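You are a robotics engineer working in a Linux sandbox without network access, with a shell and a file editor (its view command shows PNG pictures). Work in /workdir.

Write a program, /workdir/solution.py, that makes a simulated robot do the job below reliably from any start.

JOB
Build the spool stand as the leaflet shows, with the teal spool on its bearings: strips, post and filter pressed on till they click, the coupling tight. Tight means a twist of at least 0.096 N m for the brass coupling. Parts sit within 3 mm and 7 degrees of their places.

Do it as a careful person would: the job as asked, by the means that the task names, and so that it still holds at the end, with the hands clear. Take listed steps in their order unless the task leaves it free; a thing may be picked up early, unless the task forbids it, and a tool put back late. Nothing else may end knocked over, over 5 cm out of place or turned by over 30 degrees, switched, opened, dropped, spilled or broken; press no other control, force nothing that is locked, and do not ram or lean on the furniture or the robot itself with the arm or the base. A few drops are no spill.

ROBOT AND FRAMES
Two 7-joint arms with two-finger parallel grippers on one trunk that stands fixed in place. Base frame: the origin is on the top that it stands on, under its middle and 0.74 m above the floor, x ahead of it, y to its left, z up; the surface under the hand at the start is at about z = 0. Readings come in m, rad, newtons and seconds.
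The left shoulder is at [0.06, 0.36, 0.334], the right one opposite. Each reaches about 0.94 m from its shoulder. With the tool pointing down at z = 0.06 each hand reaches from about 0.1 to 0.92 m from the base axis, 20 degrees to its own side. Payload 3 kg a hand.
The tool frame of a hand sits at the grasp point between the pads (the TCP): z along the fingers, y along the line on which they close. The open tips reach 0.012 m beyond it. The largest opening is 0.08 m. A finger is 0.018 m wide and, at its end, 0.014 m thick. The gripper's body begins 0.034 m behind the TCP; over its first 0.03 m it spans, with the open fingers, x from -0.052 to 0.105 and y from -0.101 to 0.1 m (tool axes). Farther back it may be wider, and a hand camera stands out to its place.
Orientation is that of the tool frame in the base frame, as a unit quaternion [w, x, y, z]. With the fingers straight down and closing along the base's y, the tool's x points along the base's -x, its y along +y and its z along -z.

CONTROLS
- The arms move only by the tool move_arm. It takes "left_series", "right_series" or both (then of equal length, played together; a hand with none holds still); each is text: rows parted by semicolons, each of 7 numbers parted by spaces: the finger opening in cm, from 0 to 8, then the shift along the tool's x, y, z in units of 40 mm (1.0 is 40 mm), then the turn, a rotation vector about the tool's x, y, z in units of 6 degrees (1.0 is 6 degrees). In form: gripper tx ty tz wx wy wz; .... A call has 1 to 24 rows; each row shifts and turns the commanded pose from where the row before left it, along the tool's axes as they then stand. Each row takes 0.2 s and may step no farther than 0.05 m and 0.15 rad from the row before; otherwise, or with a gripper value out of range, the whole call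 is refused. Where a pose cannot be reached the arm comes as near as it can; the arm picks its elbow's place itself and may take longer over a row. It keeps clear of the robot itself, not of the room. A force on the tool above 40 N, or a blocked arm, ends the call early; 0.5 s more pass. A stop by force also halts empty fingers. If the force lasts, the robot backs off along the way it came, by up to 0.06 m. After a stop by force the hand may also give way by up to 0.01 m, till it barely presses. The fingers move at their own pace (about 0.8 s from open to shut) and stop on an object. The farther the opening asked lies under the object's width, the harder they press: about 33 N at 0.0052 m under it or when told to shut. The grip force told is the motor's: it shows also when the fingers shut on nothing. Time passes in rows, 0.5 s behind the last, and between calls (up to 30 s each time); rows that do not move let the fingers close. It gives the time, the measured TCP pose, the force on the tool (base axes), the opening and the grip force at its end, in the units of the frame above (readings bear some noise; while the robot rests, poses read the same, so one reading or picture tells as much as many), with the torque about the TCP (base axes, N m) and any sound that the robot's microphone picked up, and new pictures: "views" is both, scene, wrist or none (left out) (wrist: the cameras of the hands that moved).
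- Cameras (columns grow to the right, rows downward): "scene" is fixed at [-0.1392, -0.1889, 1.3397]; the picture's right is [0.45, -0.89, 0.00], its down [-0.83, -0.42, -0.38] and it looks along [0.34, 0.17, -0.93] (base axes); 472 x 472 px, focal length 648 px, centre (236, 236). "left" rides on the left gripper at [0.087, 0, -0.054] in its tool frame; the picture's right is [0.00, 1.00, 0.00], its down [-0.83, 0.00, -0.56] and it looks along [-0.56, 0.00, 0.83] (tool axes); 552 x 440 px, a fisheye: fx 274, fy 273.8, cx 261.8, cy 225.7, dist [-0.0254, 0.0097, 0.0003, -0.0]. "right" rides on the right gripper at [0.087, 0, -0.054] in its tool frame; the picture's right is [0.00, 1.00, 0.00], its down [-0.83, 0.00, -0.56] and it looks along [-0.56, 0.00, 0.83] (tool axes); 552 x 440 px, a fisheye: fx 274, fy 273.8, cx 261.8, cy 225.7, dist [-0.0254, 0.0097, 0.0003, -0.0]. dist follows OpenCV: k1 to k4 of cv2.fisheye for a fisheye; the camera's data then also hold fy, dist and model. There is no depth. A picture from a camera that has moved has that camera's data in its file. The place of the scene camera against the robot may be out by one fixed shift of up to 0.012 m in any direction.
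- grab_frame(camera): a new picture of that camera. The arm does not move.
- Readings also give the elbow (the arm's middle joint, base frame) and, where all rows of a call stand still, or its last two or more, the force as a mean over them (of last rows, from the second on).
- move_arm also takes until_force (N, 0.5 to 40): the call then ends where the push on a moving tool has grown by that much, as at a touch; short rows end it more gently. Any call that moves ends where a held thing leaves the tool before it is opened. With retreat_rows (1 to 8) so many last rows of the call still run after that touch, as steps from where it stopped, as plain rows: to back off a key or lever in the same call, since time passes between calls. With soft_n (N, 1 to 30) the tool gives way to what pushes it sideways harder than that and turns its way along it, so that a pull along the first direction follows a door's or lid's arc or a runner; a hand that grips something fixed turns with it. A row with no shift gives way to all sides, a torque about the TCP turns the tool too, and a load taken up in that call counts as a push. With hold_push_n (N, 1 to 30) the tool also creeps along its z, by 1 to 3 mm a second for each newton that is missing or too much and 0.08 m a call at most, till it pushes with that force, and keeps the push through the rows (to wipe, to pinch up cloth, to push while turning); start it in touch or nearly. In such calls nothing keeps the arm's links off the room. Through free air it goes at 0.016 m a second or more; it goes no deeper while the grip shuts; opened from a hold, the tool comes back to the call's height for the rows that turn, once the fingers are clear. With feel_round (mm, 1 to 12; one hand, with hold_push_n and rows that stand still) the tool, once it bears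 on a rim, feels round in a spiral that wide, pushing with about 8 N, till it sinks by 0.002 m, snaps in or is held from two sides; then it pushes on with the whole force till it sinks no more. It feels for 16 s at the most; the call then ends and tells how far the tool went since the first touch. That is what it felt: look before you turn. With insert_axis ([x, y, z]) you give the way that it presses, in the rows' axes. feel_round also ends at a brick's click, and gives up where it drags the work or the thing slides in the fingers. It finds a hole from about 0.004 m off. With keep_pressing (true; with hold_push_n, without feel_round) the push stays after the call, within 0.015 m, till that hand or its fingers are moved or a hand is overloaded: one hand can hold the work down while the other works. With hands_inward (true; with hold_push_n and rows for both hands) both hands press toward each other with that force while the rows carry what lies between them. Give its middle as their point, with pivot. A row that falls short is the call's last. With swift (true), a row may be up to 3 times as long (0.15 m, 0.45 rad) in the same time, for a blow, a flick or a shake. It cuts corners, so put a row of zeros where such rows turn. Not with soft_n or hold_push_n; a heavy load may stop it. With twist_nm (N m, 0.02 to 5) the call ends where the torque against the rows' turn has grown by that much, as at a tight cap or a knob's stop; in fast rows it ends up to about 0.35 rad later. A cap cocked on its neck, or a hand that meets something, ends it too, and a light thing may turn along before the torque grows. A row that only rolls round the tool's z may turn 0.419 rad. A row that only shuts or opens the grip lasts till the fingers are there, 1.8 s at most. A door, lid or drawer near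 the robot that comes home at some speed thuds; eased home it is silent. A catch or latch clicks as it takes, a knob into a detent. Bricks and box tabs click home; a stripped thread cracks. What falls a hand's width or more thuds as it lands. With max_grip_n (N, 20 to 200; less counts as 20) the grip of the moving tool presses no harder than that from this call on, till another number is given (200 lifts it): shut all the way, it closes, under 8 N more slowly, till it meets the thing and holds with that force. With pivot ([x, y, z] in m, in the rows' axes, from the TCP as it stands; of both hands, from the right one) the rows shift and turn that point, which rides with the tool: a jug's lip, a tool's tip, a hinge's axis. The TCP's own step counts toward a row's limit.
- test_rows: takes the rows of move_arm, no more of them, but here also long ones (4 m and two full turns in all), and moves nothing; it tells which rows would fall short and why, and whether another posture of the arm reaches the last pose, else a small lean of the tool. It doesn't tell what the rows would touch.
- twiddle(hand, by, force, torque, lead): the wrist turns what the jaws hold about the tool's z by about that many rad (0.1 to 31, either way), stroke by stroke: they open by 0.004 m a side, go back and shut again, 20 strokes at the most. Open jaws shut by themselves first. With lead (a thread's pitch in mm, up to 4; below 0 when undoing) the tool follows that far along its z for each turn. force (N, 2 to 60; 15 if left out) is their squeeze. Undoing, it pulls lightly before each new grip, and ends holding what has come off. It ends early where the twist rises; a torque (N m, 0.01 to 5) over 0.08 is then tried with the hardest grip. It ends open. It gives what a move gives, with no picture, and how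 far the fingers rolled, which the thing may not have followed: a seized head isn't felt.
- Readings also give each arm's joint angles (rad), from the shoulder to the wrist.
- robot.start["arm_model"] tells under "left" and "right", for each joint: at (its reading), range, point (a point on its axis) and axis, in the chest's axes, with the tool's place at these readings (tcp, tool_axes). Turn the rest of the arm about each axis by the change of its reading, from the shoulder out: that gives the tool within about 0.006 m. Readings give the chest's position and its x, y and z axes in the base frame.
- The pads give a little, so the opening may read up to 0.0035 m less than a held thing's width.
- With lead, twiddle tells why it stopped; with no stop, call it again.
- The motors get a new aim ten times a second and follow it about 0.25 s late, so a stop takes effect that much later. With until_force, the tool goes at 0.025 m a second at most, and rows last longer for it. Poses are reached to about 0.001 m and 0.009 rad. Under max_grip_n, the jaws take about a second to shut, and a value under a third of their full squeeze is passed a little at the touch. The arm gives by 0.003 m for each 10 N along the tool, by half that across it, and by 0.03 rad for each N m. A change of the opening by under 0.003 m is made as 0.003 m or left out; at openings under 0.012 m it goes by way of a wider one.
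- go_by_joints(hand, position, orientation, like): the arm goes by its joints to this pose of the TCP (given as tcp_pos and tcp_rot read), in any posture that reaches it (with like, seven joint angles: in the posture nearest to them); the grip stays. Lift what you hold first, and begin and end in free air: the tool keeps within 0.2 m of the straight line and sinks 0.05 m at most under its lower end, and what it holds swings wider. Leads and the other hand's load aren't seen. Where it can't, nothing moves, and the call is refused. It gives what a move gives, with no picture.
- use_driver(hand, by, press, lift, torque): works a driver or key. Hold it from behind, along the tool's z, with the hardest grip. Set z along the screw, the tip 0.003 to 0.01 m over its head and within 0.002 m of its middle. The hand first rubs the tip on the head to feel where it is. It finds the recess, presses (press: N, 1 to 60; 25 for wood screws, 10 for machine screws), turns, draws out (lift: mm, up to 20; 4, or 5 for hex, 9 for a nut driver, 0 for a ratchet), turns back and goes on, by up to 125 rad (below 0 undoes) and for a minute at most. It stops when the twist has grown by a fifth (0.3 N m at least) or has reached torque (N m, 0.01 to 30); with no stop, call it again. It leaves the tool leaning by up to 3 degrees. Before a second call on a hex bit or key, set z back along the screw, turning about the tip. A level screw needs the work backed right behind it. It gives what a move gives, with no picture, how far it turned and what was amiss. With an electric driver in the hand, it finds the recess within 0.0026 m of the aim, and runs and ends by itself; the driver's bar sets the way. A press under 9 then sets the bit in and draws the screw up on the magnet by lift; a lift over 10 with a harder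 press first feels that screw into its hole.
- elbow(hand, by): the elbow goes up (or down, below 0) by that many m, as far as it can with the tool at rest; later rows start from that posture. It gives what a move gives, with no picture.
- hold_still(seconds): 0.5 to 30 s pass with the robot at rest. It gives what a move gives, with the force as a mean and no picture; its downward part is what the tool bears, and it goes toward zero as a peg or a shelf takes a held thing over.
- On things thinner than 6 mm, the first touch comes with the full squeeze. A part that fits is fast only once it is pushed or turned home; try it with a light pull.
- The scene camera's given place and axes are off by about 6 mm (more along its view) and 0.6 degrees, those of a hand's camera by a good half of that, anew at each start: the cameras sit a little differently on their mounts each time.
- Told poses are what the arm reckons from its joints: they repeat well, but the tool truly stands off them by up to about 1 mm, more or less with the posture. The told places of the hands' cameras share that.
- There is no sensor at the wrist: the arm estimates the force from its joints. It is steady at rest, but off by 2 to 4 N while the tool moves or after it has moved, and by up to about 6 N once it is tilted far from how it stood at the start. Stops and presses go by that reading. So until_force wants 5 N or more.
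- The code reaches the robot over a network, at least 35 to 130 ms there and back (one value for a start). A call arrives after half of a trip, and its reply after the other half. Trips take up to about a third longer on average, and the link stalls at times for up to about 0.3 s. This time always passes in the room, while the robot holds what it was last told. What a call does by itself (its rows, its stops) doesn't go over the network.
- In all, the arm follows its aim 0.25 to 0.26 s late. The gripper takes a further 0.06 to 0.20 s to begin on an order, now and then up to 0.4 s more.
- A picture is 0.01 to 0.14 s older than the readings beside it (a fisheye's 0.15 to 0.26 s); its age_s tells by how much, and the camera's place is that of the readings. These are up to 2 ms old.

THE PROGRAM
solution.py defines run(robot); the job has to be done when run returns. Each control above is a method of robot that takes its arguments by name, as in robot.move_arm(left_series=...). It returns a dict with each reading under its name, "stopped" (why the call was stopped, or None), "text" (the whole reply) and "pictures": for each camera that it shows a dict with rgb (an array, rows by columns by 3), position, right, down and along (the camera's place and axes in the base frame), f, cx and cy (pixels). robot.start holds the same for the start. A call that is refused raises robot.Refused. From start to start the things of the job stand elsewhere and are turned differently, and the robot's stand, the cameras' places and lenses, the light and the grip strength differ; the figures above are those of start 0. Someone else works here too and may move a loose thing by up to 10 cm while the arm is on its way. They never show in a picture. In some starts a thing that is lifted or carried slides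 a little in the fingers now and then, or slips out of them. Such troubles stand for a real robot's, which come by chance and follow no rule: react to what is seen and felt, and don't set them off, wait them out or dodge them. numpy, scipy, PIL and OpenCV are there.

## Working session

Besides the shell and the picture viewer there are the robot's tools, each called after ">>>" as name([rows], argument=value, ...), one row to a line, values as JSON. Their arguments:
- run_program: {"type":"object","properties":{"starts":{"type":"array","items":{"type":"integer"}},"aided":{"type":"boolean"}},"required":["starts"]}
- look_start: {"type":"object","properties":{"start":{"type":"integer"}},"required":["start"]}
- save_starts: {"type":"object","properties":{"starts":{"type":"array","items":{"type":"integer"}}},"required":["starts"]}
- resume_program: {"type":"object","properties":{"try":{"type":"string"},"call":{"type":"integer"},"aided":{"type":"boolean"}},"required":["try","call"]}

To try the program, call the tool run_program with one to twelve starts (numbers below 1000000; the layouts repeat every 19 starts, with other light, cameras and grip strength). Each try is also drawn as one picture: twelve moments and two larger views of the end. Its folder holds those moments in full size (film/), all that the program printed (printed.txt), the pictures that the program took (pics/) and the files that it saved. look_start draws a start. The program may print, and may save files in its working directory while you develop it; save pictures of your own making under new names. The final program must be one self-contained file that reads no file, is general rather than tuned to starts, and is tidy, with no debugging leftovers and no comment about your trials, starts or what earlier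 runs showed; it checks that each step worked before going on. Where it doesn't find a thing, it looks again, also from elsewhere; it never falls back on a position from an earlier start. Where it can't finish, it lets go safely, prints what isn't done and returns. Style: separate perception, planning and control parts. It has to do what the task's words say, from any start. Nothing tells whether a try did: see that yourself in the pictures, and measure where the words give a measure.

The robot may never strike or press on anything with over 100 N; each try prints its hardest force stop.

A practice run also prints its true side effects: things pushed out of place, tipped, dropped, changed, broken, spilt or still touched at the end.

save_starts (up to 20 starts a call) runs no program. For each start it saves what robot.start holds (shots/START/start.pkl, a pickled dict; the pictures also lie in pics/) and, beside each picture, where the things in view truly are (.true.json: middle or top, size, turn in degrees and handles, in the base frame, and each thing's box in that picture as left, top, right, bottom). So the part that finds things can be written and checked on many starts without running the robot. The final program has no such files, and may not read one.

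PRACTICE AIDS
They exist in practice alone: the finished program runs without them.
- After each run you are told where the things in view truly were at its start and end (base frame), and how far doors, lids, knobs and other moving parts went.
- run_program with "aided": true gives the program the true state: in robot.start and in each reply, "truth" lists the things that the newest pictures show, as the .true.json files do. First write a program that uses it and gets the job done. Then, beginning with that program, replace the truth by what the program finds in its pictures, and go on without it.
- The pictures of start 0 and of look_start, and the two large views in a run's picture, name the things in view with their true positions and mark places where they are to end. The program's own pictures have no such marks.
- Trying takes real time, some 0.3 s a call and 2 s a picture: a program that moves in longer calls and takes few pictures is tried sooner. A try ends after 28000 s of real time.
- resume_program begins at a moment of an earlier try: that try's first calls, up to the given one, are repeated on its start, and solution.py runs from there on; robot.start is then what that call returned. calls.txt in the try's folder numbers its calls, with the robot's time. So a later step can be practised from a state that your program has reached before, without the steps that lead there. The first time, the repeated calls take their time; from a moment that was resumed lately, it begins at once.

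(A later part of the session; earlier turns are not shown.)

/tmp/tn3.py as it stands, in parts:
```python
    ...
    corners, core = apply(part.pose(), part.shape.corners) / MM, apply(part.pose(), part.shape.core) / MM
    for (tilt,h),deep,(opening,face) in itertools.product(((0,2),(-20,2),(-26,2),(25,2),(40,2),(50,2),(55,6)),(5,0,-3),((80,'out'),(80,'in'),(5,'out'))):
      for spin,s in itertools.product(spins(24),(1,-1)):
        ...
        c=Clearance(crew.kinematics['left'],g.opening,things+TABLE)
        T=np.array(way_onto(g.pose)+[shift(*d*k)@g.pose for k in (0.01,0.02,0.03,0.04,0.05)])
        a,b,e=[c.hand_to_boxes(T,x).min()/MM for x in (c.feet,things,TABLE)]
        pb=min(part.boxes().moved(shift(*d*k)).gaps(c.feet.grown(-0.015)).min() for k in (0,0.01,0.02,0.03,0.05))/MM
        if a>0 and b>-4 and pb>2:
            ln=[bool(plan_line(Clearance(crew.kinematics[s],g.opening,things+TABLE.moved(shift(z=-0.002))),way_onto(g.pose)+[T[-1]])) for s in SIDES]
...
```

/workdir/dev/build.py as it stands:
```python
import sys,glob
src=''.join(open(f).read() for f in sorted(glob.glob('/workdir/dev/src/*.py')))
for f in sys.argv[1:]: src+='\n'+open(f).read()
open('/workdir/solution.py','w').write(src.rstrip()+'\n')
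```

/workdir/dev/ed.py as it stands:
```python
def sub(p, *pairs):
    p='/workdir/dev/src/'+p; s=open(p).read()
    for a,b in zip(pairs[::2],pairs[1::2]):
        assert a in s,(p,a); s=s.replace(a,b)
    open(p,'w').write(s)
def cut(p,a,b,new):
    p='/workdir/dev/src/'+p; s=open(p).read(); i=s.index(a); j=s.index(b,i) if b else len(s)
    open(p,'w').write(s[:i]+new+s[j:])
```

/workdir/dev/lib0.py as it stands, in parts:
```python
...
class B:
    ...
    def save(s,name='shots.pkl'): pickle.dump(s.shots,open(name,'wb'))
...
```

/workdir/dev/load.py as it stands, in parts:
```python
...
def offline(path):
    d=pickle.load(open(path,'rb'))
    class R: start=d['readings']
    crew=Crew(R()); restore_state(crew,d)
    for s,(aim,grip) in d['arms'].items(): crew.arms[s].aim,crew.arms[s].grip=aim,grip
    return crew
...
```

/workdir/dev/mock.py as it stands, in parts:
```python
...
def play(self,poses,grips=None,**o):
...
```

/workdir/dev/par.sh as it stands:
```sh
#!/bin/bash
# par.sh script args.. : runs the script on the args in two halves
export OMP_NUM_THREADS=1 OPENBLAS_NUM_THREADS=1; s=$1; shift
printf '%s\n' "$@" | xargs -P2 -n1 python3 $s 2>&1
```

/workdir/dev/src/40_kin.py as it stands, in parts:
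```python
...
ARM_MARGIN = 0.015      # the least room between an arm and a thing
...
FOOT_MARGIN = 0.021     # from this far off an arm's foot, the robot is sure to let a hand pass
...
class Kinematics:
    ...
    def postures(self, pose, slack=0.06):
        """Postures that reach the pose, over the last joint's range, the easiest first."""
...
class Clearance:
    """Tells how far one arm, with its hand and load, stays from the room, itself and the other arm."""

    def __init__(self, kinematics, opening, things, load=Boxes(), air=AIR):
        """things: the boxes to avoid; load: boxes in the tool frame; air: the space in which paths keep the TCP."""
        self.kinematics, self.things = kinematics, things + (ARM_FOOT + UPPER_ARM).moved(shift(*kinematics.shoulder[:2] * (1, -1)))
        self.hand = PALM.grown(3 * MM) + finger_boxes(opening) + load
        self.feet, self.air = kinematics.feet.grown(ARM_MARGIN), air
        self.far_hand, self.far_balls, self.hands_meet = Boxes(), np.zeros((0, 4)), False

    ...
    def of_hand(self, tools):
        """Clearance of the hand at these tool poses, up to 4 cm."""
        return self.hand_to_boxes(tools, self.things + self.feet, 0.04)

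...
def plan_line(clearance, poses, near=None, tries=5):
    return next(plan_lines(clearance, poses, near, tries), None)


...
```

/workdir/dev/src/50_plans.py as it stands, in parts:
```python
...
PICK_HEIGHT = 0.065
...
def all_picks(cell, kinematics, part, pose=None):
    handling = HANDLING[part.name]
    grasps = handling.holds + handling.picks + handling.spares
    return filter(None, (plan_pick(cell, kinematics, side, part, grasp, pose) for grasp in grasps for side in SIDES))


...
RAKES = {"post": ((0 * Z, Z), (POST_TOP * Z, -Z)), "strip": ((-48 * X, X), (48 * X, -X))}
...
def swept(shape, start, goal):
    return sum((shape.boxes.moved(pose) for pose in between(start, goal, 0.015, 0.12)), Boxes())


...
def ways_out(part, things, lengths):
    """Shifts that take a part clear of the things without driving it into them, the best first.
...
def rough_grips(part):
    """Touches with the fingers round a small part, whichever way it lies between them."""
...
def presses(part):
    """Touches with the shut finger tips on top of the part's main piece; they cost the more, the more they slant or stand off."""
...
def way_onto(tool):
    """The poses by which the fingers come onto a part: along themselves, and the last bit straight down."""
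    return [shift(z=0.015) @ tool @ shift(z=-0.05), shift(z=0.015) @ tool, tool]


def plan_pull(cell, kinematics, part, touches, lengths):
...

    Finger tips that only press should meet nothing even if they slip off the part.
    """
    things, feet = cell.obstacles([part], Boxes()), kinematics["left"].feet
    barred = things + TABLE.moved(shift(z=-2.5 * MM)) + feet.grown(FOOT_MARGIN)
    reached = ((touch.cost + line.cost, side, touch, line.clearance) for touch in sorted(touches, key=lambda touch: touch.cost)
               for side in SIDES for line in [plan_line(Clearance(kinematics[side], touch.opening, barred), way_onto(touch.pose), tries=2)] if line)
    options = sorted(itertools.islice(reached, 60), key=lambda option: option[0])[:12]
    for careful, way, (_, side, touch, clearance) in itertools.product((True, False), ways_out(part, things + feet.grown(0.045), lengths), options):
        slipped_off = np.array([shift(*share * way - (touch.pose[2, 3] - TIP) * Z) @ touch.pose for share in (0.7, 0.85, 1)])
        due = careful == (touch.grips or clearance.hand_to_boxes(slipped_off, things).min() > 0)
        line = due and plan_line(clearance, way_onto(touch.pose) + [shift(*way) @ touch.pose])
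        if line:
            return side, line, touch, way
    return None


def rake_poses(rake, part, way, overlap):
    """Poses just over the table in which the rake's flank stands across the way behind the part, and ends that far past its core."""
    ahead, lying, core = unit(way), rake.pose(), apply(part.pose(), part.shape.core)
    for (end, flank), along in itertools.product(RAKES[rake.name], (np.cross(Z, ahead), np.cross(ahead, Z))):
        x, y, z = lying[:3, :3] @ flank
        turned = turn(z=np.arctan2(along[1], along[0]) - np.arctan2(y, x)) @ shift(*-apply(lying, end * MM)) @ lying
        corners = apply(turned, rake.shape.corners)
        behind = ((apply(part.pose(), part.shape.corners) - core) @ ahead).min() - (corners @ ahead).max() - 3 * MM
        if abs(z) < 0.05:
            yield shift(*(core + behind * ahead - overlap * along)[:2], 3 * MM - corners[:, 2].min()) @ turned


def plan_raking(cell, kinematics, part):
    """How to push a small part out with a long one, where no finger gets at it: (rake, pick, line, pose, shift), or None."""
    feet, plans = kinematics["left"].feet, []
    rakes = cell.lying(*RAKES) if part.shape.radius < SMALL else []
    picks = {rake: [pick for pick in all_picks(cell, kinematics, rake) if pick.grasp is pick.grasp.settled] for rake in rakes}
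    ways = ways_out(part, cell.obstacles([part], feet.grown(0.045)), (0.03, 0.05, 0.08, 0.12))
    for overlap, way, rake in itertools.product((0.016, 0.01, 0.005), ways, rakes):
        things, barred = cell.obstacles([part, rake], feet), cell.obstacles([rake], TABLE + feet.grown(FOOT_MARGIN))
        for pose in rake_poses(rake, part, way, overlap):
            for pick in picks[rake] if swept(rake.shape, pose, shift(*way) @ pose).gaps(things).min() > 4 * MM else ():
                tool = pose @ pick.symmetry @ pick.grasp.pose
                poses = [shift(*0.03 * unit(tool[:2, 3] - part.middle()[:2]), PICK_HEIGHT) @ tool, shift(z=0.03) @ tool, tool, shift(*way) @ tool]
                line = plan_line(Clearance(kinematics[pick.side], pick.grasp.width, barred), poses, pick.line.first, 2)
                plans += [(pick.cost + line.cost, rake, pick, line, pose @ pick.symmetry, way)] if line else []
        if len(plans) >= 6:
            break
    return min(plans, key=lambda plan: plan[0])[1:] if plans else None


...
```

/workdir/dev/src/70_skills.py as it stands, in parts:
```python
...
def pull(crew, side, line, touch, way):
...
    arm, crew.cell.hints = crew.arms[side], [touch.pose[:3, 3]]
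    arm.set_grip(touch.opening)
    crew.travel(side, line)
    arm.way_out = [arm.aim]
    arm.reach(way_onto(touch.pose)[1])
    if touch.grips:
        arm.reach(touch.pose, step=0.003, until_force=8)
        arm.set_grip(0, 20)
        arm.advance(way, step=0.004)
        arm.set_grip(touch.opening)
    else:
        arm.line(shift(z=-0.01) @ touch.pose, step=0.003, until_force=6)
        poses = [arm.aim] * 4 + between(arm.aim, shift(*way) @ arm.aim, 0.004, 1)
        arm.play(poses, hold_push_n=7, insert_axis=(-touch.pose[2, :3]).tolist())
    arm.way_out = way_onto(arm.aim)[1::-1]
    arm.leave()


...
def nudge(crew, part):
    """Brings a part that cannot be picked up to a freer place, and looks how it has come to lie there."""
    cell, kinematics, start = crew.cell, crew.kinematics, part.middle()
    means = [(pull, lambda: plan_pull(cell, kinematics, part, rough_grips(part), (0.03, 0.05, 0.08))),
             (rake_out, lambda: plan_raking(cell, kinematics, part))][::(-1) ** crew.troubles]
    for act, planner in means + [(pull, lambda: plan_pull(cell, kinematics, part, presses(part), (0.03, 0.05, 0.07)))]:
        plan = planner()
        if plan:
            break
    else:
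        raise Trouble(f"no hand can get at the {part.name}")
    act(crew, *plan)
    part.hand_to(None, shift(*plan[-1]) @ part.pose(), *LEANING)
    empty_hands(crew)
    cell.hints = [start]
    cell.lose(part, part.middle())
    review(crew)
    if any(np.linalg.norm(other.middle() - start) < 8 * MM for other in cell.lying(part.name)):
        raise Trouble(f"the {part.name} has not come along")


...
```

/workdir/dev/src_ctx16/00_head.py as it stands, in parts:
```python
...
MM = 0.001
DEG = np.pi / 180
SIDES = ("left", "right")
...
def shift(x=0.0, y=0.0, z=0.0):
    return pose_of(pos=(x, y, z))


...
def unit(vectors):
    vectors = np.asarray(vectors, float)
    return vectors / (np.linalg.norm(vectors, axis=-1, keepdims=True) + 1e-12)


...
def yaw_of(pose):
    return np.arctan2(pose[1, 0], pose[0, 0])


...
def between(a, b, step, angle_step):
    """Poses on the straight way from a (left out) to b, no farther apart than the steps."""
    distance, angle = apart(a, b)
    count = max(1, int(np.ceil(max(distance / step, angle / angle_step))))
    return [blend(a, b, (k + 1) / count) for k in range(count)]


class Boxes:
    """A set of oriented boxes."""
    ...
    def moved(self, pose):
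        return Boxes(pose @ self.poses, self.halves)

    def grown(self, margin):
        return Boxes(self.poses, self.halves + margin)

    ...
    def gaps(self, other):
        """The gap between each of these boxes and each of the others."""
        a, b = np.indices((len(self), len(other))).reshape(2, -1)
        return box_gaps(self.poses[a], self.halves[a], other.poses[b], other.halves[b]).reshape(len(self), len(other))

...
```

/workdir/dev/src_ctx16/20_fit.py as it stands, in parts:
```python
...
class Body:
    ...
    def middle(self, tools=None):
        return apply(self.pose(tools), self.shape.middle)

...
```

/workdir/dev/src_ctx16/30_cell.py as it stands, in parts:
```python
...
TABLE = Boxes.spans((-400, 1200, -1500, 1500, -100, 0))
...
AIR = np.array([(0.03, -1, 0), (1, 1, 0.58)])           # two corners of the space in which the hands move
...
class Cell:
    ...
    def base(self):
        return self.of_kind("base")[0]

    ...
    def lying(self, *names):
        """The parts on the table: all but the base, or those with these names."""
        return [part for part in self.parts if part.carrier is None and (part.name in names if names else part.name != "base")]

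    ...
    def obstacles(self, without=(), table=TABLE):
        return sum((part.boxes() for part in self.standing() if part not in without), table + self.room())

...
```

```bash
cd /workdir; export OMP_NUM_THREADS=1 OPENBLAS_NUM_THREADS=1; cat > /tmp/tn4.py <<'E'
exec(open('dev/load.py').read())
for ck in sys.argv[1:]:
    crew=offline(f'runs/{ck}.pkl'); cell=crew.cell; k=kinematics=crew.kinematics
    part=cell.lying('coupling')[0]; feet=k['left'].feet
    rakes = cell.lying(*RAKES)
    print(ck,'base',cell.base.middle(),yaw_of(cell.base.pose())/DEG)
    picks = {rake: [pick for pick in all_picks(cell, kinematics, rake) if pick.grasp is pick.grasp.settled] for rake in rakes}
    for r in rakes: print(r.name,r.middle(),[(p.side[0],p.grasp.tilt,round(p.grasp.pose[2 if r.name=='post' else 0,3]/MM),int(sum(p.grasp.camera))) for p in picks[r]])
    ways = ways_out(part, cell.obstacles([part], feet.grown(0.045)), (0.03,0.05, 0.08, 0.12)); print(len(ways))
    for overlap, way, rake in itertools.product((0.016, 0.01), ways, rakes):
      things, barred = cell.obstacles([part, rake], feet), cell.obstacles([rake], TABLE + feet.grown(FOOT_MARGIN))
      for pose in rake_poses(rake, part, way, overlap):
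        g=swept(rake.shape, pose, shift(*way) @ pose).gaps(things).min()
        if g<0.003: continue
        out=[]
        for pick in picks[rake]:
            tool = pose @ pick.symmetry @ pick.grasp.pose
            poses = [shift(*0.03 * unit(tool[:2, 3] - part.middle()[:2]), PICK_HEIGHT) @ tool, shift(z=0.03) @ tool, tool, shift(*way) @ tool]
            c=Clearance(kinematics[pick.side], pick.grasp.width, barred)
            h=c.of_hand(np.array(poses)).min()
            if h>-0.004: out.append((pick.side[0],pick.grasp.tilt,round(pick.grasp.pose[2 if rake.name=='post' else 0,3]/MM),round(h/MM),len(k[pick.side].postures(tool)),bool(plan_line(c,poses))))
        if out: print('  ',rake.name,overlap,way[:2],round(g/MM),out)
E
python3 /tmp/tn4.py 080_start28/ck_0103 080_start74/ck_0105 | cut -c1-330
```

```text
080_start28/ck_0103 base [0.301 0.119 0.007] -60.767805797426924
strip [0.381 0.33  0.005] [('r', 0, 0, 1), ('l', -15, 3, 1), ('r', -15, 3, 1), ('l', -28, 6, 1), ('r', -28, 6, 1), ('r', 0, 30, 1), ('l', -15, 33, 1), ('r', -15, 33, 1), ('l', -28, 36, 1), ('r', 0, 0, -1), ('l', -15, -3, -1), ('r', -15, -3, -1), ('l', -28, -6, -1), ('r', -28, -6, -1), ('r', 0, -30, -1), ('l', -15, -33, -1), ('r'
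strip [0.437 0.242 0.005] []
post [0.279 0.317 0.01 ] [('r', 0, 24, -1), ('r', -15, 21, -1), ('l', -28, 18, -1), ('r', -28, 18, -1), ('r', 0, 20, 1), ('l', 20, 16, 1), ('r', 20, 16, 1), ('l', 40, 12, 1), ('r', 40, 12, 1), ('r', 0, 20, -1), ('l', -20, 16, -1), ('r', -20, 16, -1), ('l', -28, 14, -1), ('r', -28, 14, -1), ('r', 20, 52, 1), ('l', 40, 48, 1), ('r
36
   post 0.01 [-0.   -0.12] 4 [('r', -15, 21, -4, 28, False), ('l', -28, 18, -1, 15, False), ('r', -28, 18, -1, 18, False), ('l', 40, 12, -4, 89, False), ('r', 40, 12, -4, 0, False), ('l', -20, 16, 6, 66, False), ('r', -20, 16, 6, 25, False), ('l', -28, 14, 2, 13, False), ('r', -28, 14, 2, 16, False)]
   post 0.01 [-0.   -0.08] 4 [('r', -15, 21, -4, 28, False), ('l', -28, 18, 6, 15, False), ('r', -28, 18, 6, 18, False), ('l', 40, 12, 2, 89, True), ('r', 40, 12, 2, 0, False), ('l', -20, 16, 6, 66, False), ('r', -20, 16, 6, 25, False), ('l', -28, 14, 6, 13, False), ('r', -28, 14, 6, 16, False)]
   post 0.01 [-0.   -0.05] 4 [('r', -15, 21, -4, 28, False), ('l', -28, 18, 6, 15, False), ('r', -28, 18, 6, 18, False), ('l', 40, 12, 2, 89, True), ('r', 40, 12, 2, 0, False), ('l', -20, 16, 6, 66, False), ('r', -20, 16, 6, 25, False), ('l', -28, 14, 6, 13, False), ('r', -28, 14, 6, 16, False)]
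   post 0.01 [-0.   -0.03] 4 [('r', -15, 21, -4, 28, False), ('l', -28, 18, 6, 15, False), ('r', -28, 18, 6, 18, False), ('l', 40, 12, 2, 89, True), ('r', 40, 12, 2, 0, False), ('l', -20, 16, 6, 66, False), ('r', -20, 16, 6, 25, False), ('l', -28, 14, 6, 13, False), ('r', -28, 14, 6, 16, False)]
   post 0.01 [0.   0.05] 4 [('r', -15, 21, -4, 43, False), ('l', -28, 18, 6, 13, False), ('r', -28, 18, 6, 41, False), ('l', 40, 12, 2, 91, True), ('r', 40, 12, 2, 37, False), ('l', -20, 16, 6, 67, False), ('r', -20, 16, 6, 44, False), ('l', -28, 14, 6, 8, False), ('r', -28, 14, 6, 39, False)]
   post 0.01 [0.   0.03] 4 [('r', -15, 21, -4, 43, False), ('l', -28, 18, 6, 13, False), ('r', -28, 18, 6, 41, False), ('l', 40, 12, 2, 91, True), ('r', 40, 12, 2, 37, False), ('l', -20, 16, 6, 67, False), ('r', -20, 16, 6, 44, False), ('l', -28, 14, 6, 8, False), ('r', -28, 14, 6, 39, False)]
   post 0.01 [0.   0.08] 4 [('r', -15, 21, -4, 43, False), ('l', -28, 18, 6, 13, False), ('r', -28, 18, 6, 41, False), ('l', 40, 12, 2, 91, True), ('r', 40, 12, 2, 37, False), ('l', -20, 16, 6, 67, False), ('r', -20, 16, 6, 44, False), ('l', -28, 14, 6, 8, False), ('r', -28, 14, 6, 39, False)]
   post 0.01 [0.   0.12] 4 [('r', -15, 21, -4, 43, False), ('l', -28, 18, 6, 13, False), ('r', -28, 18, 6, 41, False), ('l', 40, 12, 2, 91, True), ('r', 40, 12, 2, 37, False), ('l', -20, 16, 6, 67, False), ('r', -20, 16, 6, 44, False), ('l', -28, 14, 6, 8, False), ('r', -28, 14, 6, 39, False)]
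080_start74/ck_0105 base [0.338 0.34  0.006] 120.24803946929467
strip [0.421 0.513 0.004] [('l', 0, 0, 1), ('l', -15, 3, 1), ('l', -28, 6, 1), ('l', 0, 30, 1), ('l', -15, 33, 1), ('l', -28, 36, 1), ('l', 0, 0, -1), ('l', -15, -3, -1), ('l', -28, -6, -1), ('l', 0, -30, -1), ('l', -15, -33, -1), ('l', -28, -36, -1), ('l', 0, 0, 1), ('l', 20, -4, 1), ('l', 35, -7, 1), ('l', 0, 0, -1), ('l', 20,
strip [0.477 0.52  0.005] []
post [0.53  0.688 0.01 ] [('l', 0, 20, 1), ('l', -20, 24, 1), ('l', -28, 26, 1), ('l', 40, 28, -1), ('l', 0, 56, 1), ('l', 20, 52, 1), ('l', -20, 60, 1), ('l', -28, 62, 1), ('l', 20, 60, -1)]
24
   strip 0.016 [0.03 0.  ] 11 [('l', -15, 33, -3, 107, False), ('l', -28, 36, 1, 36, False), ('l', -15, -33, -3, 107, False), ('l', -28, -36, 1, 36, False)]
   post 0.01 [0.05 0.  ] 4 [('l', -28, 62, -2, 49, False)]
   strip 0.01 [0.03 0.  ] 8 [('l', -15, 33, -3, 108, False), ('l', -28, 36, 3, 29, False), ('l', -15, -33, -3, 108, False), ('l', -28, -36, 3, 29, False)]
   post 0.01 [0.03 0.  ] 18 [('l', -28, 62, -2, 49, False)]
   strip 0.01 [ 0.021 -0.021] 7 [('l', -28, 36, -3, 34, False), ('l', -28, -36, -3, 34, False)]
```

```bash
cd /workdir; for r in runs/080_start55 runs/078_start36 $(ls -d runs/0[67]*_start17 | tail -2); do echo == $r; grep ">>\|TROUBLE\|LOSE\|enter" $r/log.txt | grep "coupling\|slide base" | cut -c1-150 | head -20; done
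```

```text
== runs/080_start55
[46] enter coupling mid [0.175 0.301 0.009] up [-0.  1. -0.] 
[46] >> slide base left tilt-20 c0.0 
[67] >> slide base left tilt-20 c0.1 
[83] >> nudge coupling
[111] LOSE coupling [0.175 0.301 0.009]
[111] enter coupling mid [0.141 0.235 0.009] up [ 0.  1. -0.] 
[788] >> slide base right tilt0 c2.8 
[853] >> slide base right tilt0 c0.2 
[1057] >> slide base right tilt0 c0.8 
[1476] >> do_step ('coupling',)
[1476] >> pick_up coupling right tilt-20 c1.6
[1497] >> lay coupling 
[1510] >> pick_up coupling left tilt-10 c2.8
[1529] >> hand_over coupling tilt0.0 [ 0.  0. 18.]
[1555] >> bring ('coupling',) right tilt0.0 c0.2
== runs/078_start36
[45] enter coupling mid [0.175 0.301 0.009] up [-0.  1. -0.] 
[45] >> slide base left tilt-20 c0.0 
[64] >> nudge coupling
[64] TROUBLE no hand can get at the coupling @ nudge:2435
== runs/071_start17
[46] enter coupling mid [0.175 0.301 0.009] up [-0.  1. -0.] 
[46] >> slide base left tilt-20 c0.0 
[68] >> nudge coupling
[79] LOSE coupling [0.222 0.282 0.009]
[98] enter coupling mid [0.182 0.294 0.009] up [-0.  1.  0.] 
[112] >> pick_up coupling left tilt-20 c5.2
[131] >> lay coupling 
[991] >> do_step ('coupling',)
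[991] >> pick_up coupling right tilt0 c1.1
[1012] >> lay coupling 
[1021] >> pick_up coupling left tilt-10 c1.5
[1041] >> hand_over coupling tilt0.0 [ 0.  0. 18.]
[1070] >> bring ('coupling',) right tilt0.0 c3.1
```

```bash
cd /workdir; export OMP_NUM_THREADS=1 OPENBLAS_NUM_THREADS=1; sed -i 's/((0,2),(-20,2),(-26,2),(25,2),(40,2),(50,2),(55,6)),(5,0,-3)/((0,2),(-12,2),(-20,2),(-26,2),(25,2),(40,2),(50,2)),(3,0,-3)/; s/for k in (0.01,0.02,0.03,0.04,0.05)/for k in (0.01,0.02,0.03)/; s/if a>0 and b>-4 and pb>2/if a>4 and b>0 and pb>2/' /tmp/tn3.py; (timeout 500 python3 /tmp/tn3.py 080_start74/ck_0046 080_start74/ck_0105 > /tmp/o1 & timeout 500 python3 /tmp/tn3.py 080_start55/ck_0093 > /tmp/o2; wait); cat /tmp/o1 /tmp/o2; python3 - <<'E'
from PIL import Image
import glob
fs=sorted(glob.glob('/workdir/runs/080_start74/pics/*.png')); print([f.split('/')[-1] for f in fs[:40]])
ims=[Image.open(f).convert('RGB') for f in ['/workdir/runs/080_start74/pics/000_scene.png']+[f for f in fs if f.split('/')[-1][:3] in ('135','140','145','150','155','160','130','125')][:2]]
o=Image.new('RGB',(sum(i.width for i in ims),472)); x=0
for i in ims: o.paste(i,(x,0)); x+=i.width
o.save('/workdir/tmp/a.png')
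E
```

```text
080_start74/ck_0046 [0.175 0.301 0.009] [-0.721 -0.693 -0.   ] base [0.336 0.353 0.007]
   -12 -3 80 out 0 [0. 1.] feet 7 things 7 table 2 part 17 [True, True]
   -20 3 80 out 0 [0. 1.] feet 7 things 6 table 2 part 17 [True, True]
   -20 3 80 out -15 [0.26 0.97] feet 5 things 6 table 2 part 26 [True, True]
   -20 0 80 out 0 [0. 1.] feet 10 things 8 table 2 part 17 [True, True]
   -20 0 80 out -15 [0.26 0.97] feet 6 things 6 table 2 part 26 [False, True]
   -20 -3 80 out 0 [0. 1.] feet 10 things 6 table 2 part 17 [False, True]
   -20 -3 80 out -15 [0.26 0.97] feet 6 things 6 table 2 part 26 [False, True]
   -26 3 80 out 0 [0. 1.] feet 12 things 1 table 2 part 17 [False, True]
   -26 0 80 in 0 [-0. -1.] feet 7 things 0 table 2 part 33 [False, True]
   -26 0 5 out 0 [0. 1.] feet 7 things 0 table 2 part 17 [False, True]
   -26 -3 80 in 0 [-0. -1.] feet 10 things 0 table 2 part 33 [False, True]
   -26 -3 5 out 0 [0. 1.] feet 10 things 0 table 2 part 17 [False, True]
080_start74/ck_0105 [0.175 0.301 0.009] [-0.721 -0.693 -0.   ] base [0.338 0.34  0.006]
   -12 -3 80 out 0 [0. 1.] feet 7 things 7 table 2 part 17 [True, True]
   -20 3 80 out 0 [0. 1.] feet 7 things 6 table 2 part 17 [True, True]
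   -20 3 80 out -15 [0.26 0.97] feet 5 things 6 table 2 part 26 [True, True]
   -20 0 80 out 0 [0. 1.] feet 10 things 8 table 2 part 17 [True, True]
   -20 0 80 out -15 [0.26 0.97] feet 6 things 6 table 2 part 26 [False, True]
   -20 -3 80 out 0 [0. 1.] feet 10 things 6 table 2 part 17 [False, True]
   -20 -3 80 out -45 [-0.71 -0.71] feet 5 things 7 table 2 part 28 [False, True]
   -20 -3 80 out -15 [0.26 0.97] feet 6 things 6 table 2 part 26 [False, True]
   -26 3 80 out 0 [0. 1.] feet 12 things 1 table 2 part 17 [False, True]
   -26 3 80 out -45 [-0.71 -0.71] feet 6 things 0 table 2 part 28 [False, True]
   -26 0 80 out -45 [-0.71 -0.71] feet 8 things 0 table 2 part 28 [False, True]
   -26 0 80 in 0 [-0. -1.] feet 7 things 0 table 2 part 33 [False, True]
   -26 0 5 out 0 [0. 1.] feet 7 things 0 table 2 part 17 [False, True]
   -26 -3 80 out -45 [-0.71 -0.71] feet 10 things 0 table 2 part 28 [False, True]
   -26 -3 80 out -30 [-0.5  -0.87] feet 5 things 0 table 2 part 30 [False, True]
   -26 -3 80 in 0 [-0. -1.] feet 10 things 0 table 2 part 33 [False, True]
   -26 -3 80 in -30 [0.5  0.87] feet 5 things 0 table 2 part 33 [False, True]
   -26 -3 5 out 0 [0. 1.] feet 10 things 0 table 2 part 17 [False, True]
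080_start55/ck_0093 [0.175 0.301 0.009] [-0.718 -0.696 -0.   ] base [0.336 0.35  0.007]
   -12 -3 80 out 0 [0. 1.] feet 6 things 7 table 2 part 17 [True, True]
   -20 3 80 out 0 [0. 1.] feet 7 things 6 table 2 part 17 [True, True]
   -20 3 80 out -15 [0.26 0.97] feet 5 things 6 table 2 part 26 [True, True]
   -20 0 80 out 0 [0. 1.] feet 10 things 9 table 2 part 17 [True, True]
   -20 0 80 out -15 [0.26 0.97] feet 6 things 6 table 2 part 26 [False, True]
   -20 -3 80 out 0 [0. 1.] feet 10 things 7 table 2 part 17 [False, True]
   -20 -3 80 out -15 [0.26 0.97] feet 6 things 6 table 2 part 26 [False, True]
   -26 3 80 out 0 [0. 1.] feet 12 things 1 table 2 part 17 [False, True]
   -26 0 80 in 0 [-0. -1.] feet 6 things 0 table 2 part 33 [False, True]
   -26 0 5 out 0 [0. 1.] feet 6 things 0 table 2 part 17 [False, True]
   -26 -3 80 out -30 [-0.5  -0.87] feet 5 things 0 table 2 part 30 [False, True]
   -26 -3 80 in 0 [-0. -1.] feet 9 things 0 table 2 part 33 [False, True]
   -26 -3 80 in -30 [0.5  0.87] feet 5 things 0 table 2 part 33 [False, True]
   -26 -3 5 out 0 [0. 1.] feet 9 things 0 table 2 part 17 [False, True]
['000_left.png', '000_right.png', '000_scene.png', '002_left.png', '003_right.png', '007_right.png', '010_left.png', '014_left.png', '017_right.png', '023_left.png', '028_left.png', '033_left.png', '042_right.png', '048_right.png', '055_right.png', '068_left.png', '071_left.png', '079_left.png', '084_left.png', '090_left.png', '096_left.png', '1008_right.png', '1011_right.png', '1017_right.png', '1032_left.png', '1033_right.png', '1036_left.png', '1037_right.png', '1044_left.png', '1045_right.png', '104_left.png', '1053_left.png', '1054_right.png', '1057_left.png', '1058_right.png', '1061_left.png', '1062_right.png', '1070_left.png', '1071_right.png', '1074_left.png']
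```

View /workdir/tmp/a.png

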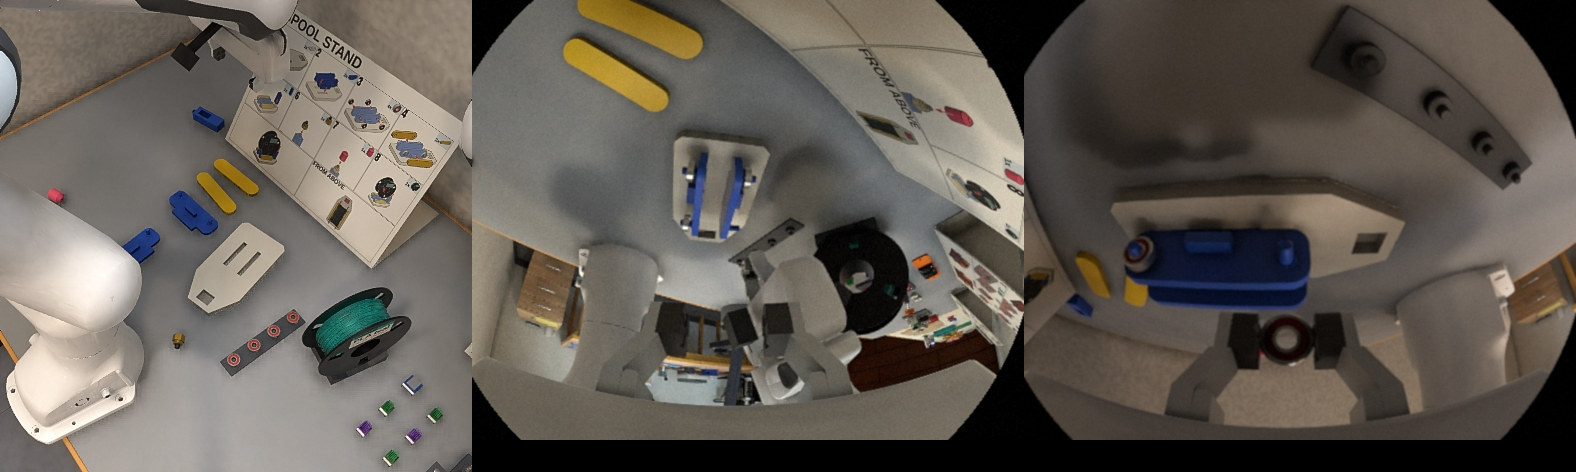

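```bash
cd /workdir; export OMP_NUM_THREADS=1 OPENBLAS_NUM_THREADS=1; cat > /tmp/e.py <<'E'
exec(open('dev/ed.py').read())
cut('50_plans.py','def plan_pull(','def rake_poses(','''def plan_pull(cell, kinematics, part, touches):
    """How to pull a part to a freer place with one of the touches: (side, line, touch, shift), or None."""
    things, feet = cell.obstacles([part], Boxes()), kinematics["left"].feet
    barred = things + TABLE.moved(shift(z=-2.5 * MM)) + feet.grown(FOOT_MARGIN)
    lines = ((touch, side, plan_line(Clearance(kinematics[side], touch.opening, barred), way_onto(touch.pose), tries=2))
             for touch in sorted(touches, key=lambda touch: touch.cost) for side in SIDES)
    options = sorted(itertools.islice((option for option in lines if option[2]), 60), key=lambda option: option[0].cost + option[2].cost)
    for way, (touch, side, onto) in itertools.product(ways_out(part, things + feet.grown(0.045), (0.03, 0.05, 0.08)), options[:12]):
        line = plan_line(onto.clearance, way_onto(touch.pose) + [shift(*way) @ touch.pose])
        if line:
            return side, line, touch, way
    return None


''')
sub('50_plans.py',"plans += [(pick.cost + line.cost, rake,","plans += [(pick.cost + line.cost - 500 * overlap, rake,")
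sub('70_skills.py',"rough_grips(part), (0.03, 0.05, 0.08))","rough_grips(part))","presses(part), (0.03, 0.05, 0.07))","presses(part))",
"""        poses = [arm.aim] * 4 + between(arm.aim, shift(*way) @ arm.aim, 0.004, 1)
        arm.play(poses, hold_push_n=7, insert_axis=(-touch.pose[2, :3]).tolist())
""","""        level, strokes = arm.pose[2, 3], round(np.linalg.norm(way) / 0.01)
        for stroke in [0 * way] + [way / strokes] * strokes:
            poses = [shift(*share * stroke) @ arm.aim for share in (0.25, 0.5, 0.75, 1)]
            arm.play(poses, hold_push_n=7, insert_axis=(-touch.pose[2, :3]).tolist())
            if arm.pose[2, 3] < level - 6 * MM:
                break
""",
'''"""Pulls what is between or under the finger tips along the way."""''','''"""Pulls what is between or under the finger tips along the way, or till they slip off it."""''')
E
python3 /tmp/e.py; cat > /tmp/tn.py <<'E'
exec(open('dev/load.py').read())
for ck in sys.argv[1:]:
    crew=offline(f'runs/{ck}.pkl'); cell=crew.cell; k=crew.kinematics
    part=cell.lying('coupling')[0]
    print(ck,part.middle(),part.pose()[:3,2],'picks',len(list(all_picks(cell,k,part))))
    for f in (rough_grips,presses):
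        t=time.time(); p=plan_pull(cell,k,part,f(part))
        print('  ',f.__name__, p and (p[0],round(p[1].cost,1),round(p[2].cost,2),round(p[2].opening,3),p[2].pose[:3,3],p[2].pose[:3,2].round(2),p[2].pose[:3,0].round(2),p[3]),f'{time.time()-t:.1f}s')
    t=time.time(); p=plan_raking(cell,k,part)
    if p:
        post,pick,line,pose,way=p; T=pose@pick.grasp.pose
        print('   rake',post.name,pick.side,pick.grasp.tilt,pick.grasp.pose[:3,3],round(pick.cost,1),round(line.cost,1),'foot at',pose[:3,3],'axis',pose[:3,2],'way',way,'tool',T[:3,3],T[:3,2],f'{time.time()-t:.1f}s')
    else: print('   no rake',f'{time.time()-t:.1f}s')
E
(python3 /tmp/tn.py 080_start28/ck_0103 080_start28/ck_0129 078_start47/ck_0049 080_start66/ck_0048 > /tmp/o1 2>&1 & python3 /tmp/tn.py 080_start74/ck_0046 080_start74/ck_0105 080_start55/ck_0093 080_start74/ck_0419 078_start36/ck_0064 > /tmp/o2 2>&1; wait); cat /tmp/o1 /tmp/o2 | cut -c1-260
```

```text
080_start28/ck_0103 [0.173 0.366 0.009] [ 0.614  0.79  -0.   ] picks 0
   rough_grips None 0.4s
   presses None 1.5s
   rake post left 40 [0.    0.008 0.012] 0.8 0.6 foot at [0.233 0.393 0.013] axis [-1.  0.  0.] way [-0.   -0.08  0.  ] tool [0.22  0.393 0.021] [-0.643 -0.    -0.766] 4.4s
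080_start28/ck_0129 [0.16  0.362 0.009] [ 0.998 -0.056  0.   ] picks 0
   rough_grips None 0.4s
   presses None 1.5s
   no rake 3.5s
078_start47/ck_0049 [0.173 0.366 0.009] [ 0.629  0.777 -0.   ] picks 0
   rough_grips None 0.4s
   presses None 1.5s
   rake post left 40 [0.    0.008 0.012] 0.8 0.6 foot at [0.233 0.394 0.013] axis [-1.  0.  0.] way [-0.   -0.08  0.  ] tool [0.221 0.394 0.021] [-0.643 -0.    -0.766] 4.7s
080_start66/ck_0048 [0.173 0.366 0.009] [ 0.651  0.759 -0.   ] picks 0
   rough_grips None 0.4s
   presses None 1.6s
   rake post left 40 [0.    0.008 0.012] 0.8 0.6 foot at [0.233 0.394 0.013] axis [-1.  0.  0.] way [-0.   -0.08  0.  ] tool [0.22  0.394 0.021] [-0.643 -0.    -0.766] 4.8s
080_start74/ck_0046 [0.175 0.301 0.009] [-0.721 -0.693 -0.   ] picks 0
   rough_grips None 0.4s
   presses None 1.8s
   no rake 3.6s
080_start74/ck_0105 [0.175 0.301 0.009] [-0.721 -0.693 -0.   ] picks 0
   rough_grips None 0.4s
   presses None 1.6s
   no rake 3.9s
080_start55/ck_0093 [0.175 0.301 0.009] [-0.718 -0.696 -0.   ] picks 0
   rough_grips None 0.4s
   presses None 1.7s
   no rake 3.4s
080_start74/ck_0419 [0.177 0.301 0.009] [-0.717 -0.697 -0.   ] picks 0
   rough_grips None 0.4s
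   presses None 1.7s
   no rake 4.1s
078_start36/ck_0064 [0.175 0.301 0.009] [-0.719 -0.695 -0.   ] picks 0
   rough_grips None 0.4s
   presses None 1.7s
   no rake 3.7s
```

```bash
cd /workdir; export OMP_NUM_THREADS=1 OPENBLAS_NUM_THREADS=1; cat > /tmp/e.py <<'E'
exec(open('dev/ed.py').read())
sub('40_kin.py',"load=Boxes(), air=AIR):","load=Boxes(), air=AIR, off_feet=ARM_MARGIN):",
'''air: the space in which paths keep the TCP."""''','''air: the space in which paths keep the TCP."""''',
"kinematics.feet.grown(ARM_MARGIN), air","kinematics.feet.grown(off_feet), air")
sub('50_plans.py',"""    barred = things + TABLE.moved(shift(z=-2.5 * MM)) + feet.grown(FOOT_MARGIN)
    lines = ((touch, side, plan_line(Clearance(kinematics[side], touch.opening, barred), way_onto(touch.pose), tries=2))
""","""    barred = things + TABLE.moved(shift(z=-2.5 * MM))
    lines = ((touch, side, plan_line(Clearance(kinematics[side], touch.opening, barred, off_feet=off_feet), way_onto(touch.pose), tries=2))
""",
"def plan_pull(cell, kinematics, part, touches):","def plan_pull(cell, kinematics, part, touches, off_feet):",
"things, barred = cell.obstacles([part, rake], feet), cell.obstacles([rake], TABLE + feet.grown(FOOT_MARGIN))","things, barred = cell.obstacles([part, rake], feet), cell.obstacles([rake])",
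"""                line = plan_line(Clearance(kinematics[pick.side], pick.grasp.width, barred), poses, pick.line.first, 2)
""","""                line = plan_line(Clearance(kinematics[pick.side], pick.grasp.width, barred, off_feet=FOOT_MARGIN), poses, pick.line.first, 2)
""")
sub('70_skills.py',"rough_grips(part))","rough_grips(part), FOOT_MARGIN)","presses(part))","presses(part), ARM_MARGIN)")
E
python3 /tmp/e.py; sed -i 's/for f in (rough_grips,presses):/for f,m in ((rough_grips,0.021),(presses,0.021),(presses,0.015)):/; s/part,f(part))/part,f(part),m)/' /tmp/tn.py
(python3 /tmp/tn.py 080_start28/ck_0103 080_start28/ck_0129 078_start47/ck_0049 080_start66/ck_0048 > /tmp/o1 2>&1 & python3 /tmp/tn.py 080_start74/ck_0046 080_start74/ck_0105 080_start55/ck_0093 080_start74/ck_0419 078_start36/ck_0064 > /tmp/o2 2>&1; wait); cat /tmp/o1 /tmp/o2 | cut -c1-260
```

```text
080_start28/ck_0103 [0.173 0.366 0.009] [ 0.614  0.79  -0.   ] picks 0
   rough_grips None 0.4s
   presses None 1.4s
   presses ('left', np.float64(0.0), 2.75, 0.005, array([0.177, 0.362, 0.029]), array([-0.87,  0.  , -0.5 ]), array([-0.5 ,  0.  ,  0.87]), array([0.074, 0.031, 0.   ])) 1.4s
   rake post left 40 [0.    0.008 0.012] 0.8 0.6 foot at [0.233 0.393 0.013] axis [-1.  0.  0.] way [-0.   -0.08  0.  ] tool [0.22  0.393 0.021] [-0.643 -0.    -0.766] 4.4s
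080_start28/ck_0129 [0.16  0.362 0.009] [ 0.998 -0.056  0.   ] picks 0
   rough_grips None 0.4s
   presses None 1.5s
   presses None 1.6s
   no rake 3.6s
078_start47/ck_0049 [0.173 0.366 0.009] [ 0.629  0.777 -0.   ] picks 0
   rough_grips None 0.4s
   presses None 1.4s
   presses ('left', np.float64(0.0), 2.75, 0.005, array([0.177, 0.362, 0.029]), array([-0.87,  0.  , -0.5 ]), array([-0.5 ,  0.  ,  0.87]), array([0.074, 0.031, 0.   ])) 1.4s
   rake post left 40 [0.    0.008 0.012] 0.8 0.6 foot at [0.233 0.394 0.013] axis [-1.  0.  0.] way [-0.   -0.08  0.  ] tool [0.221 0.394 0.021] [-0.643 -0.    -0.766] 4.4s
080_start66/ck_0048 [0.173 0.366 0.009] [ 0.651  0.759 -0.   ] picks 0
   rough_grips None 0.3s
   presses None 1.4s
   presses ('left', np.float64(0.0), 2.75, 0.005, array([0.177, 0.362, 0.029]), array([-0.87,  0.  , -0.5 ]), array([-0.5 ,  0.  ,  0.87]), array([0.074, 0.031, 0.   ])) 1.4s
   rake post left 40 [0.    0.008 0.012] 0.8 0.6 foot at [0.233 0.394 0.013] axis [-1.  0.  0.] way [-0.   -0.08  0.  ] tool [0.22  0.394 0.021] [-0.643 -0.    -0.766] 4.6s
080_start74/ck_0046 [0.175 0.301 0.009] [-0.721 -0.693 -0.   ] picks 0
   rough_grips None 0.4s
   presses None 1.7s
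   presses ('right', np.float64(0.7), 1.67, 0.005, array([0.183, 0.305, 0.033]), array([-0.77,  0.  , -0.64]), array([-0.64,  0.  ,  0.77]), array([-0.  , -0.08,  0.  ])) 2.0s
   no rake 3.3s
080_start74/ck_0105 [0.175 0.301 0.009] [-0.721 -0.693 -0.   ] picks 0
   rough_grips None 0.4s
   presses None 1.6s
   presses ('right', np.float64(0.7), 1.67, 0.005, array([0.183, 0.305, 0.033]), array([-0.77,  0.  , -0.64]), array([-0.64,  0.  ,  0.77]), array([-0.  , -0.08,  0.  ])) 2.1s
   no rake 3.9s
080_start55/ck_0093 [0.175 0.301 0.009] [-0.718 -0.696 -0.   ] picks 0
   rough_grips None 0.4s
   presses None 1.6s
   presses ('right', np.float64(0.8), 1.67, 0.005, array([0.182, 0.305, 0.033]), array([-0.77,  0.  , -0.64]), array([-0.64,  0.  ,  0.77]), array([-0.  , -0.08,  0.  ])) 1.9s
   no rake 3.2s
080_start74/ck_0419 [0.177 0.301 0.009] [-0.717 -0.697 -0.   ] picks 0
   rough_grips None 0.4s
   presses None 1.5s
   presses ('right', np.float64(0.7), 1.67, 0.005, array([0.184, 0.305, 0.032]), array([-0.77,  0.  , -0.64]), array([-0.64,  0.  ,  0.77]), array([-0.  , -0.08,  0.  ])) 2.0s
   no rake 3.7s
078_start36/ck_0064 [0.175 0.301 0.009] [-0.719 -0.695 -0.   ] picks 0
   rough_grips None 0.4s
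   presses None 1.5s
   presses ('right', np.float64(0.8), 1.67, 0.005, array([0.183, 0.305, 0.033]), array([-0.77,  0.  , -0.64]), array([-0.64,  0.  ,  0.77]), array([-0.  , -0.08,  0.  ])) 1.7s
   no rake 3.0s
```

```bash
cd /workdir; export OMP_NUM_THREADS=1 OPENBLAS_NUM_THREADS=1; python3 dev/build.py dev/harness.py; timeout 560 dev/par.sh dev/mock.py 9 17 2>&1 | tail -12 | cut -c1-900
```

```text
17 done 12 calls 1199 z 0.57/0.32 carry 15.8 stray 0.11 gap 28@('coupling',) 292s slide-base-press-79 pullFalse nudge-coupling [0.171 0.219 0.009] 7s lay-fr slide-strip-press0 lay-po ('post',) Trouble: the arms find no free way.@travel<come_down ('post',) Trouble: the arms find no free way.@hand_over<fetch ('coupling',) Trouble: the arms find no free way.@travel<come_down lay-co
9 done 9 calls 1582 z 0.58/0.35 carry 14.9 stray 0.05 gap 37@('frame', -1) 440s lay-st! slide-base rake lay-po! nudge-coupling [0.177 0.394 0.009] 6s nudge-coupling [0.166 0.422 0.009] 12s nudge-coupling [0.166 0.502 0.009] 10s lay-st nudge-coupling [0.177 0.53  0.009] 16s ('frame', 1) Trouble: no hand can get at the coupling. lay-fr ('frame', -1) Trouble: no hand can get at the coupling. ('bearing', 1, 1) Trouble: no hand can get at the coupling. ('bearing', 1, -1) Trouble: no hand can get at the coupling. ('bearing', -1, 1) Trouble: no hand can get at the coupling. ('bearing', -1, -1) Trouble: no hand can get at the coupling. ('strip', 1) Trouble: no hand can get at the coupling. slide-strip-press0 ('strip', -1) Trouble: no hand can get at the coupling. ('post',) Trouble: no hand can get at the coupling. ('coupling',) Trouble: no hand can get at the coupling. ('coupling',) GIVEUP there
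```

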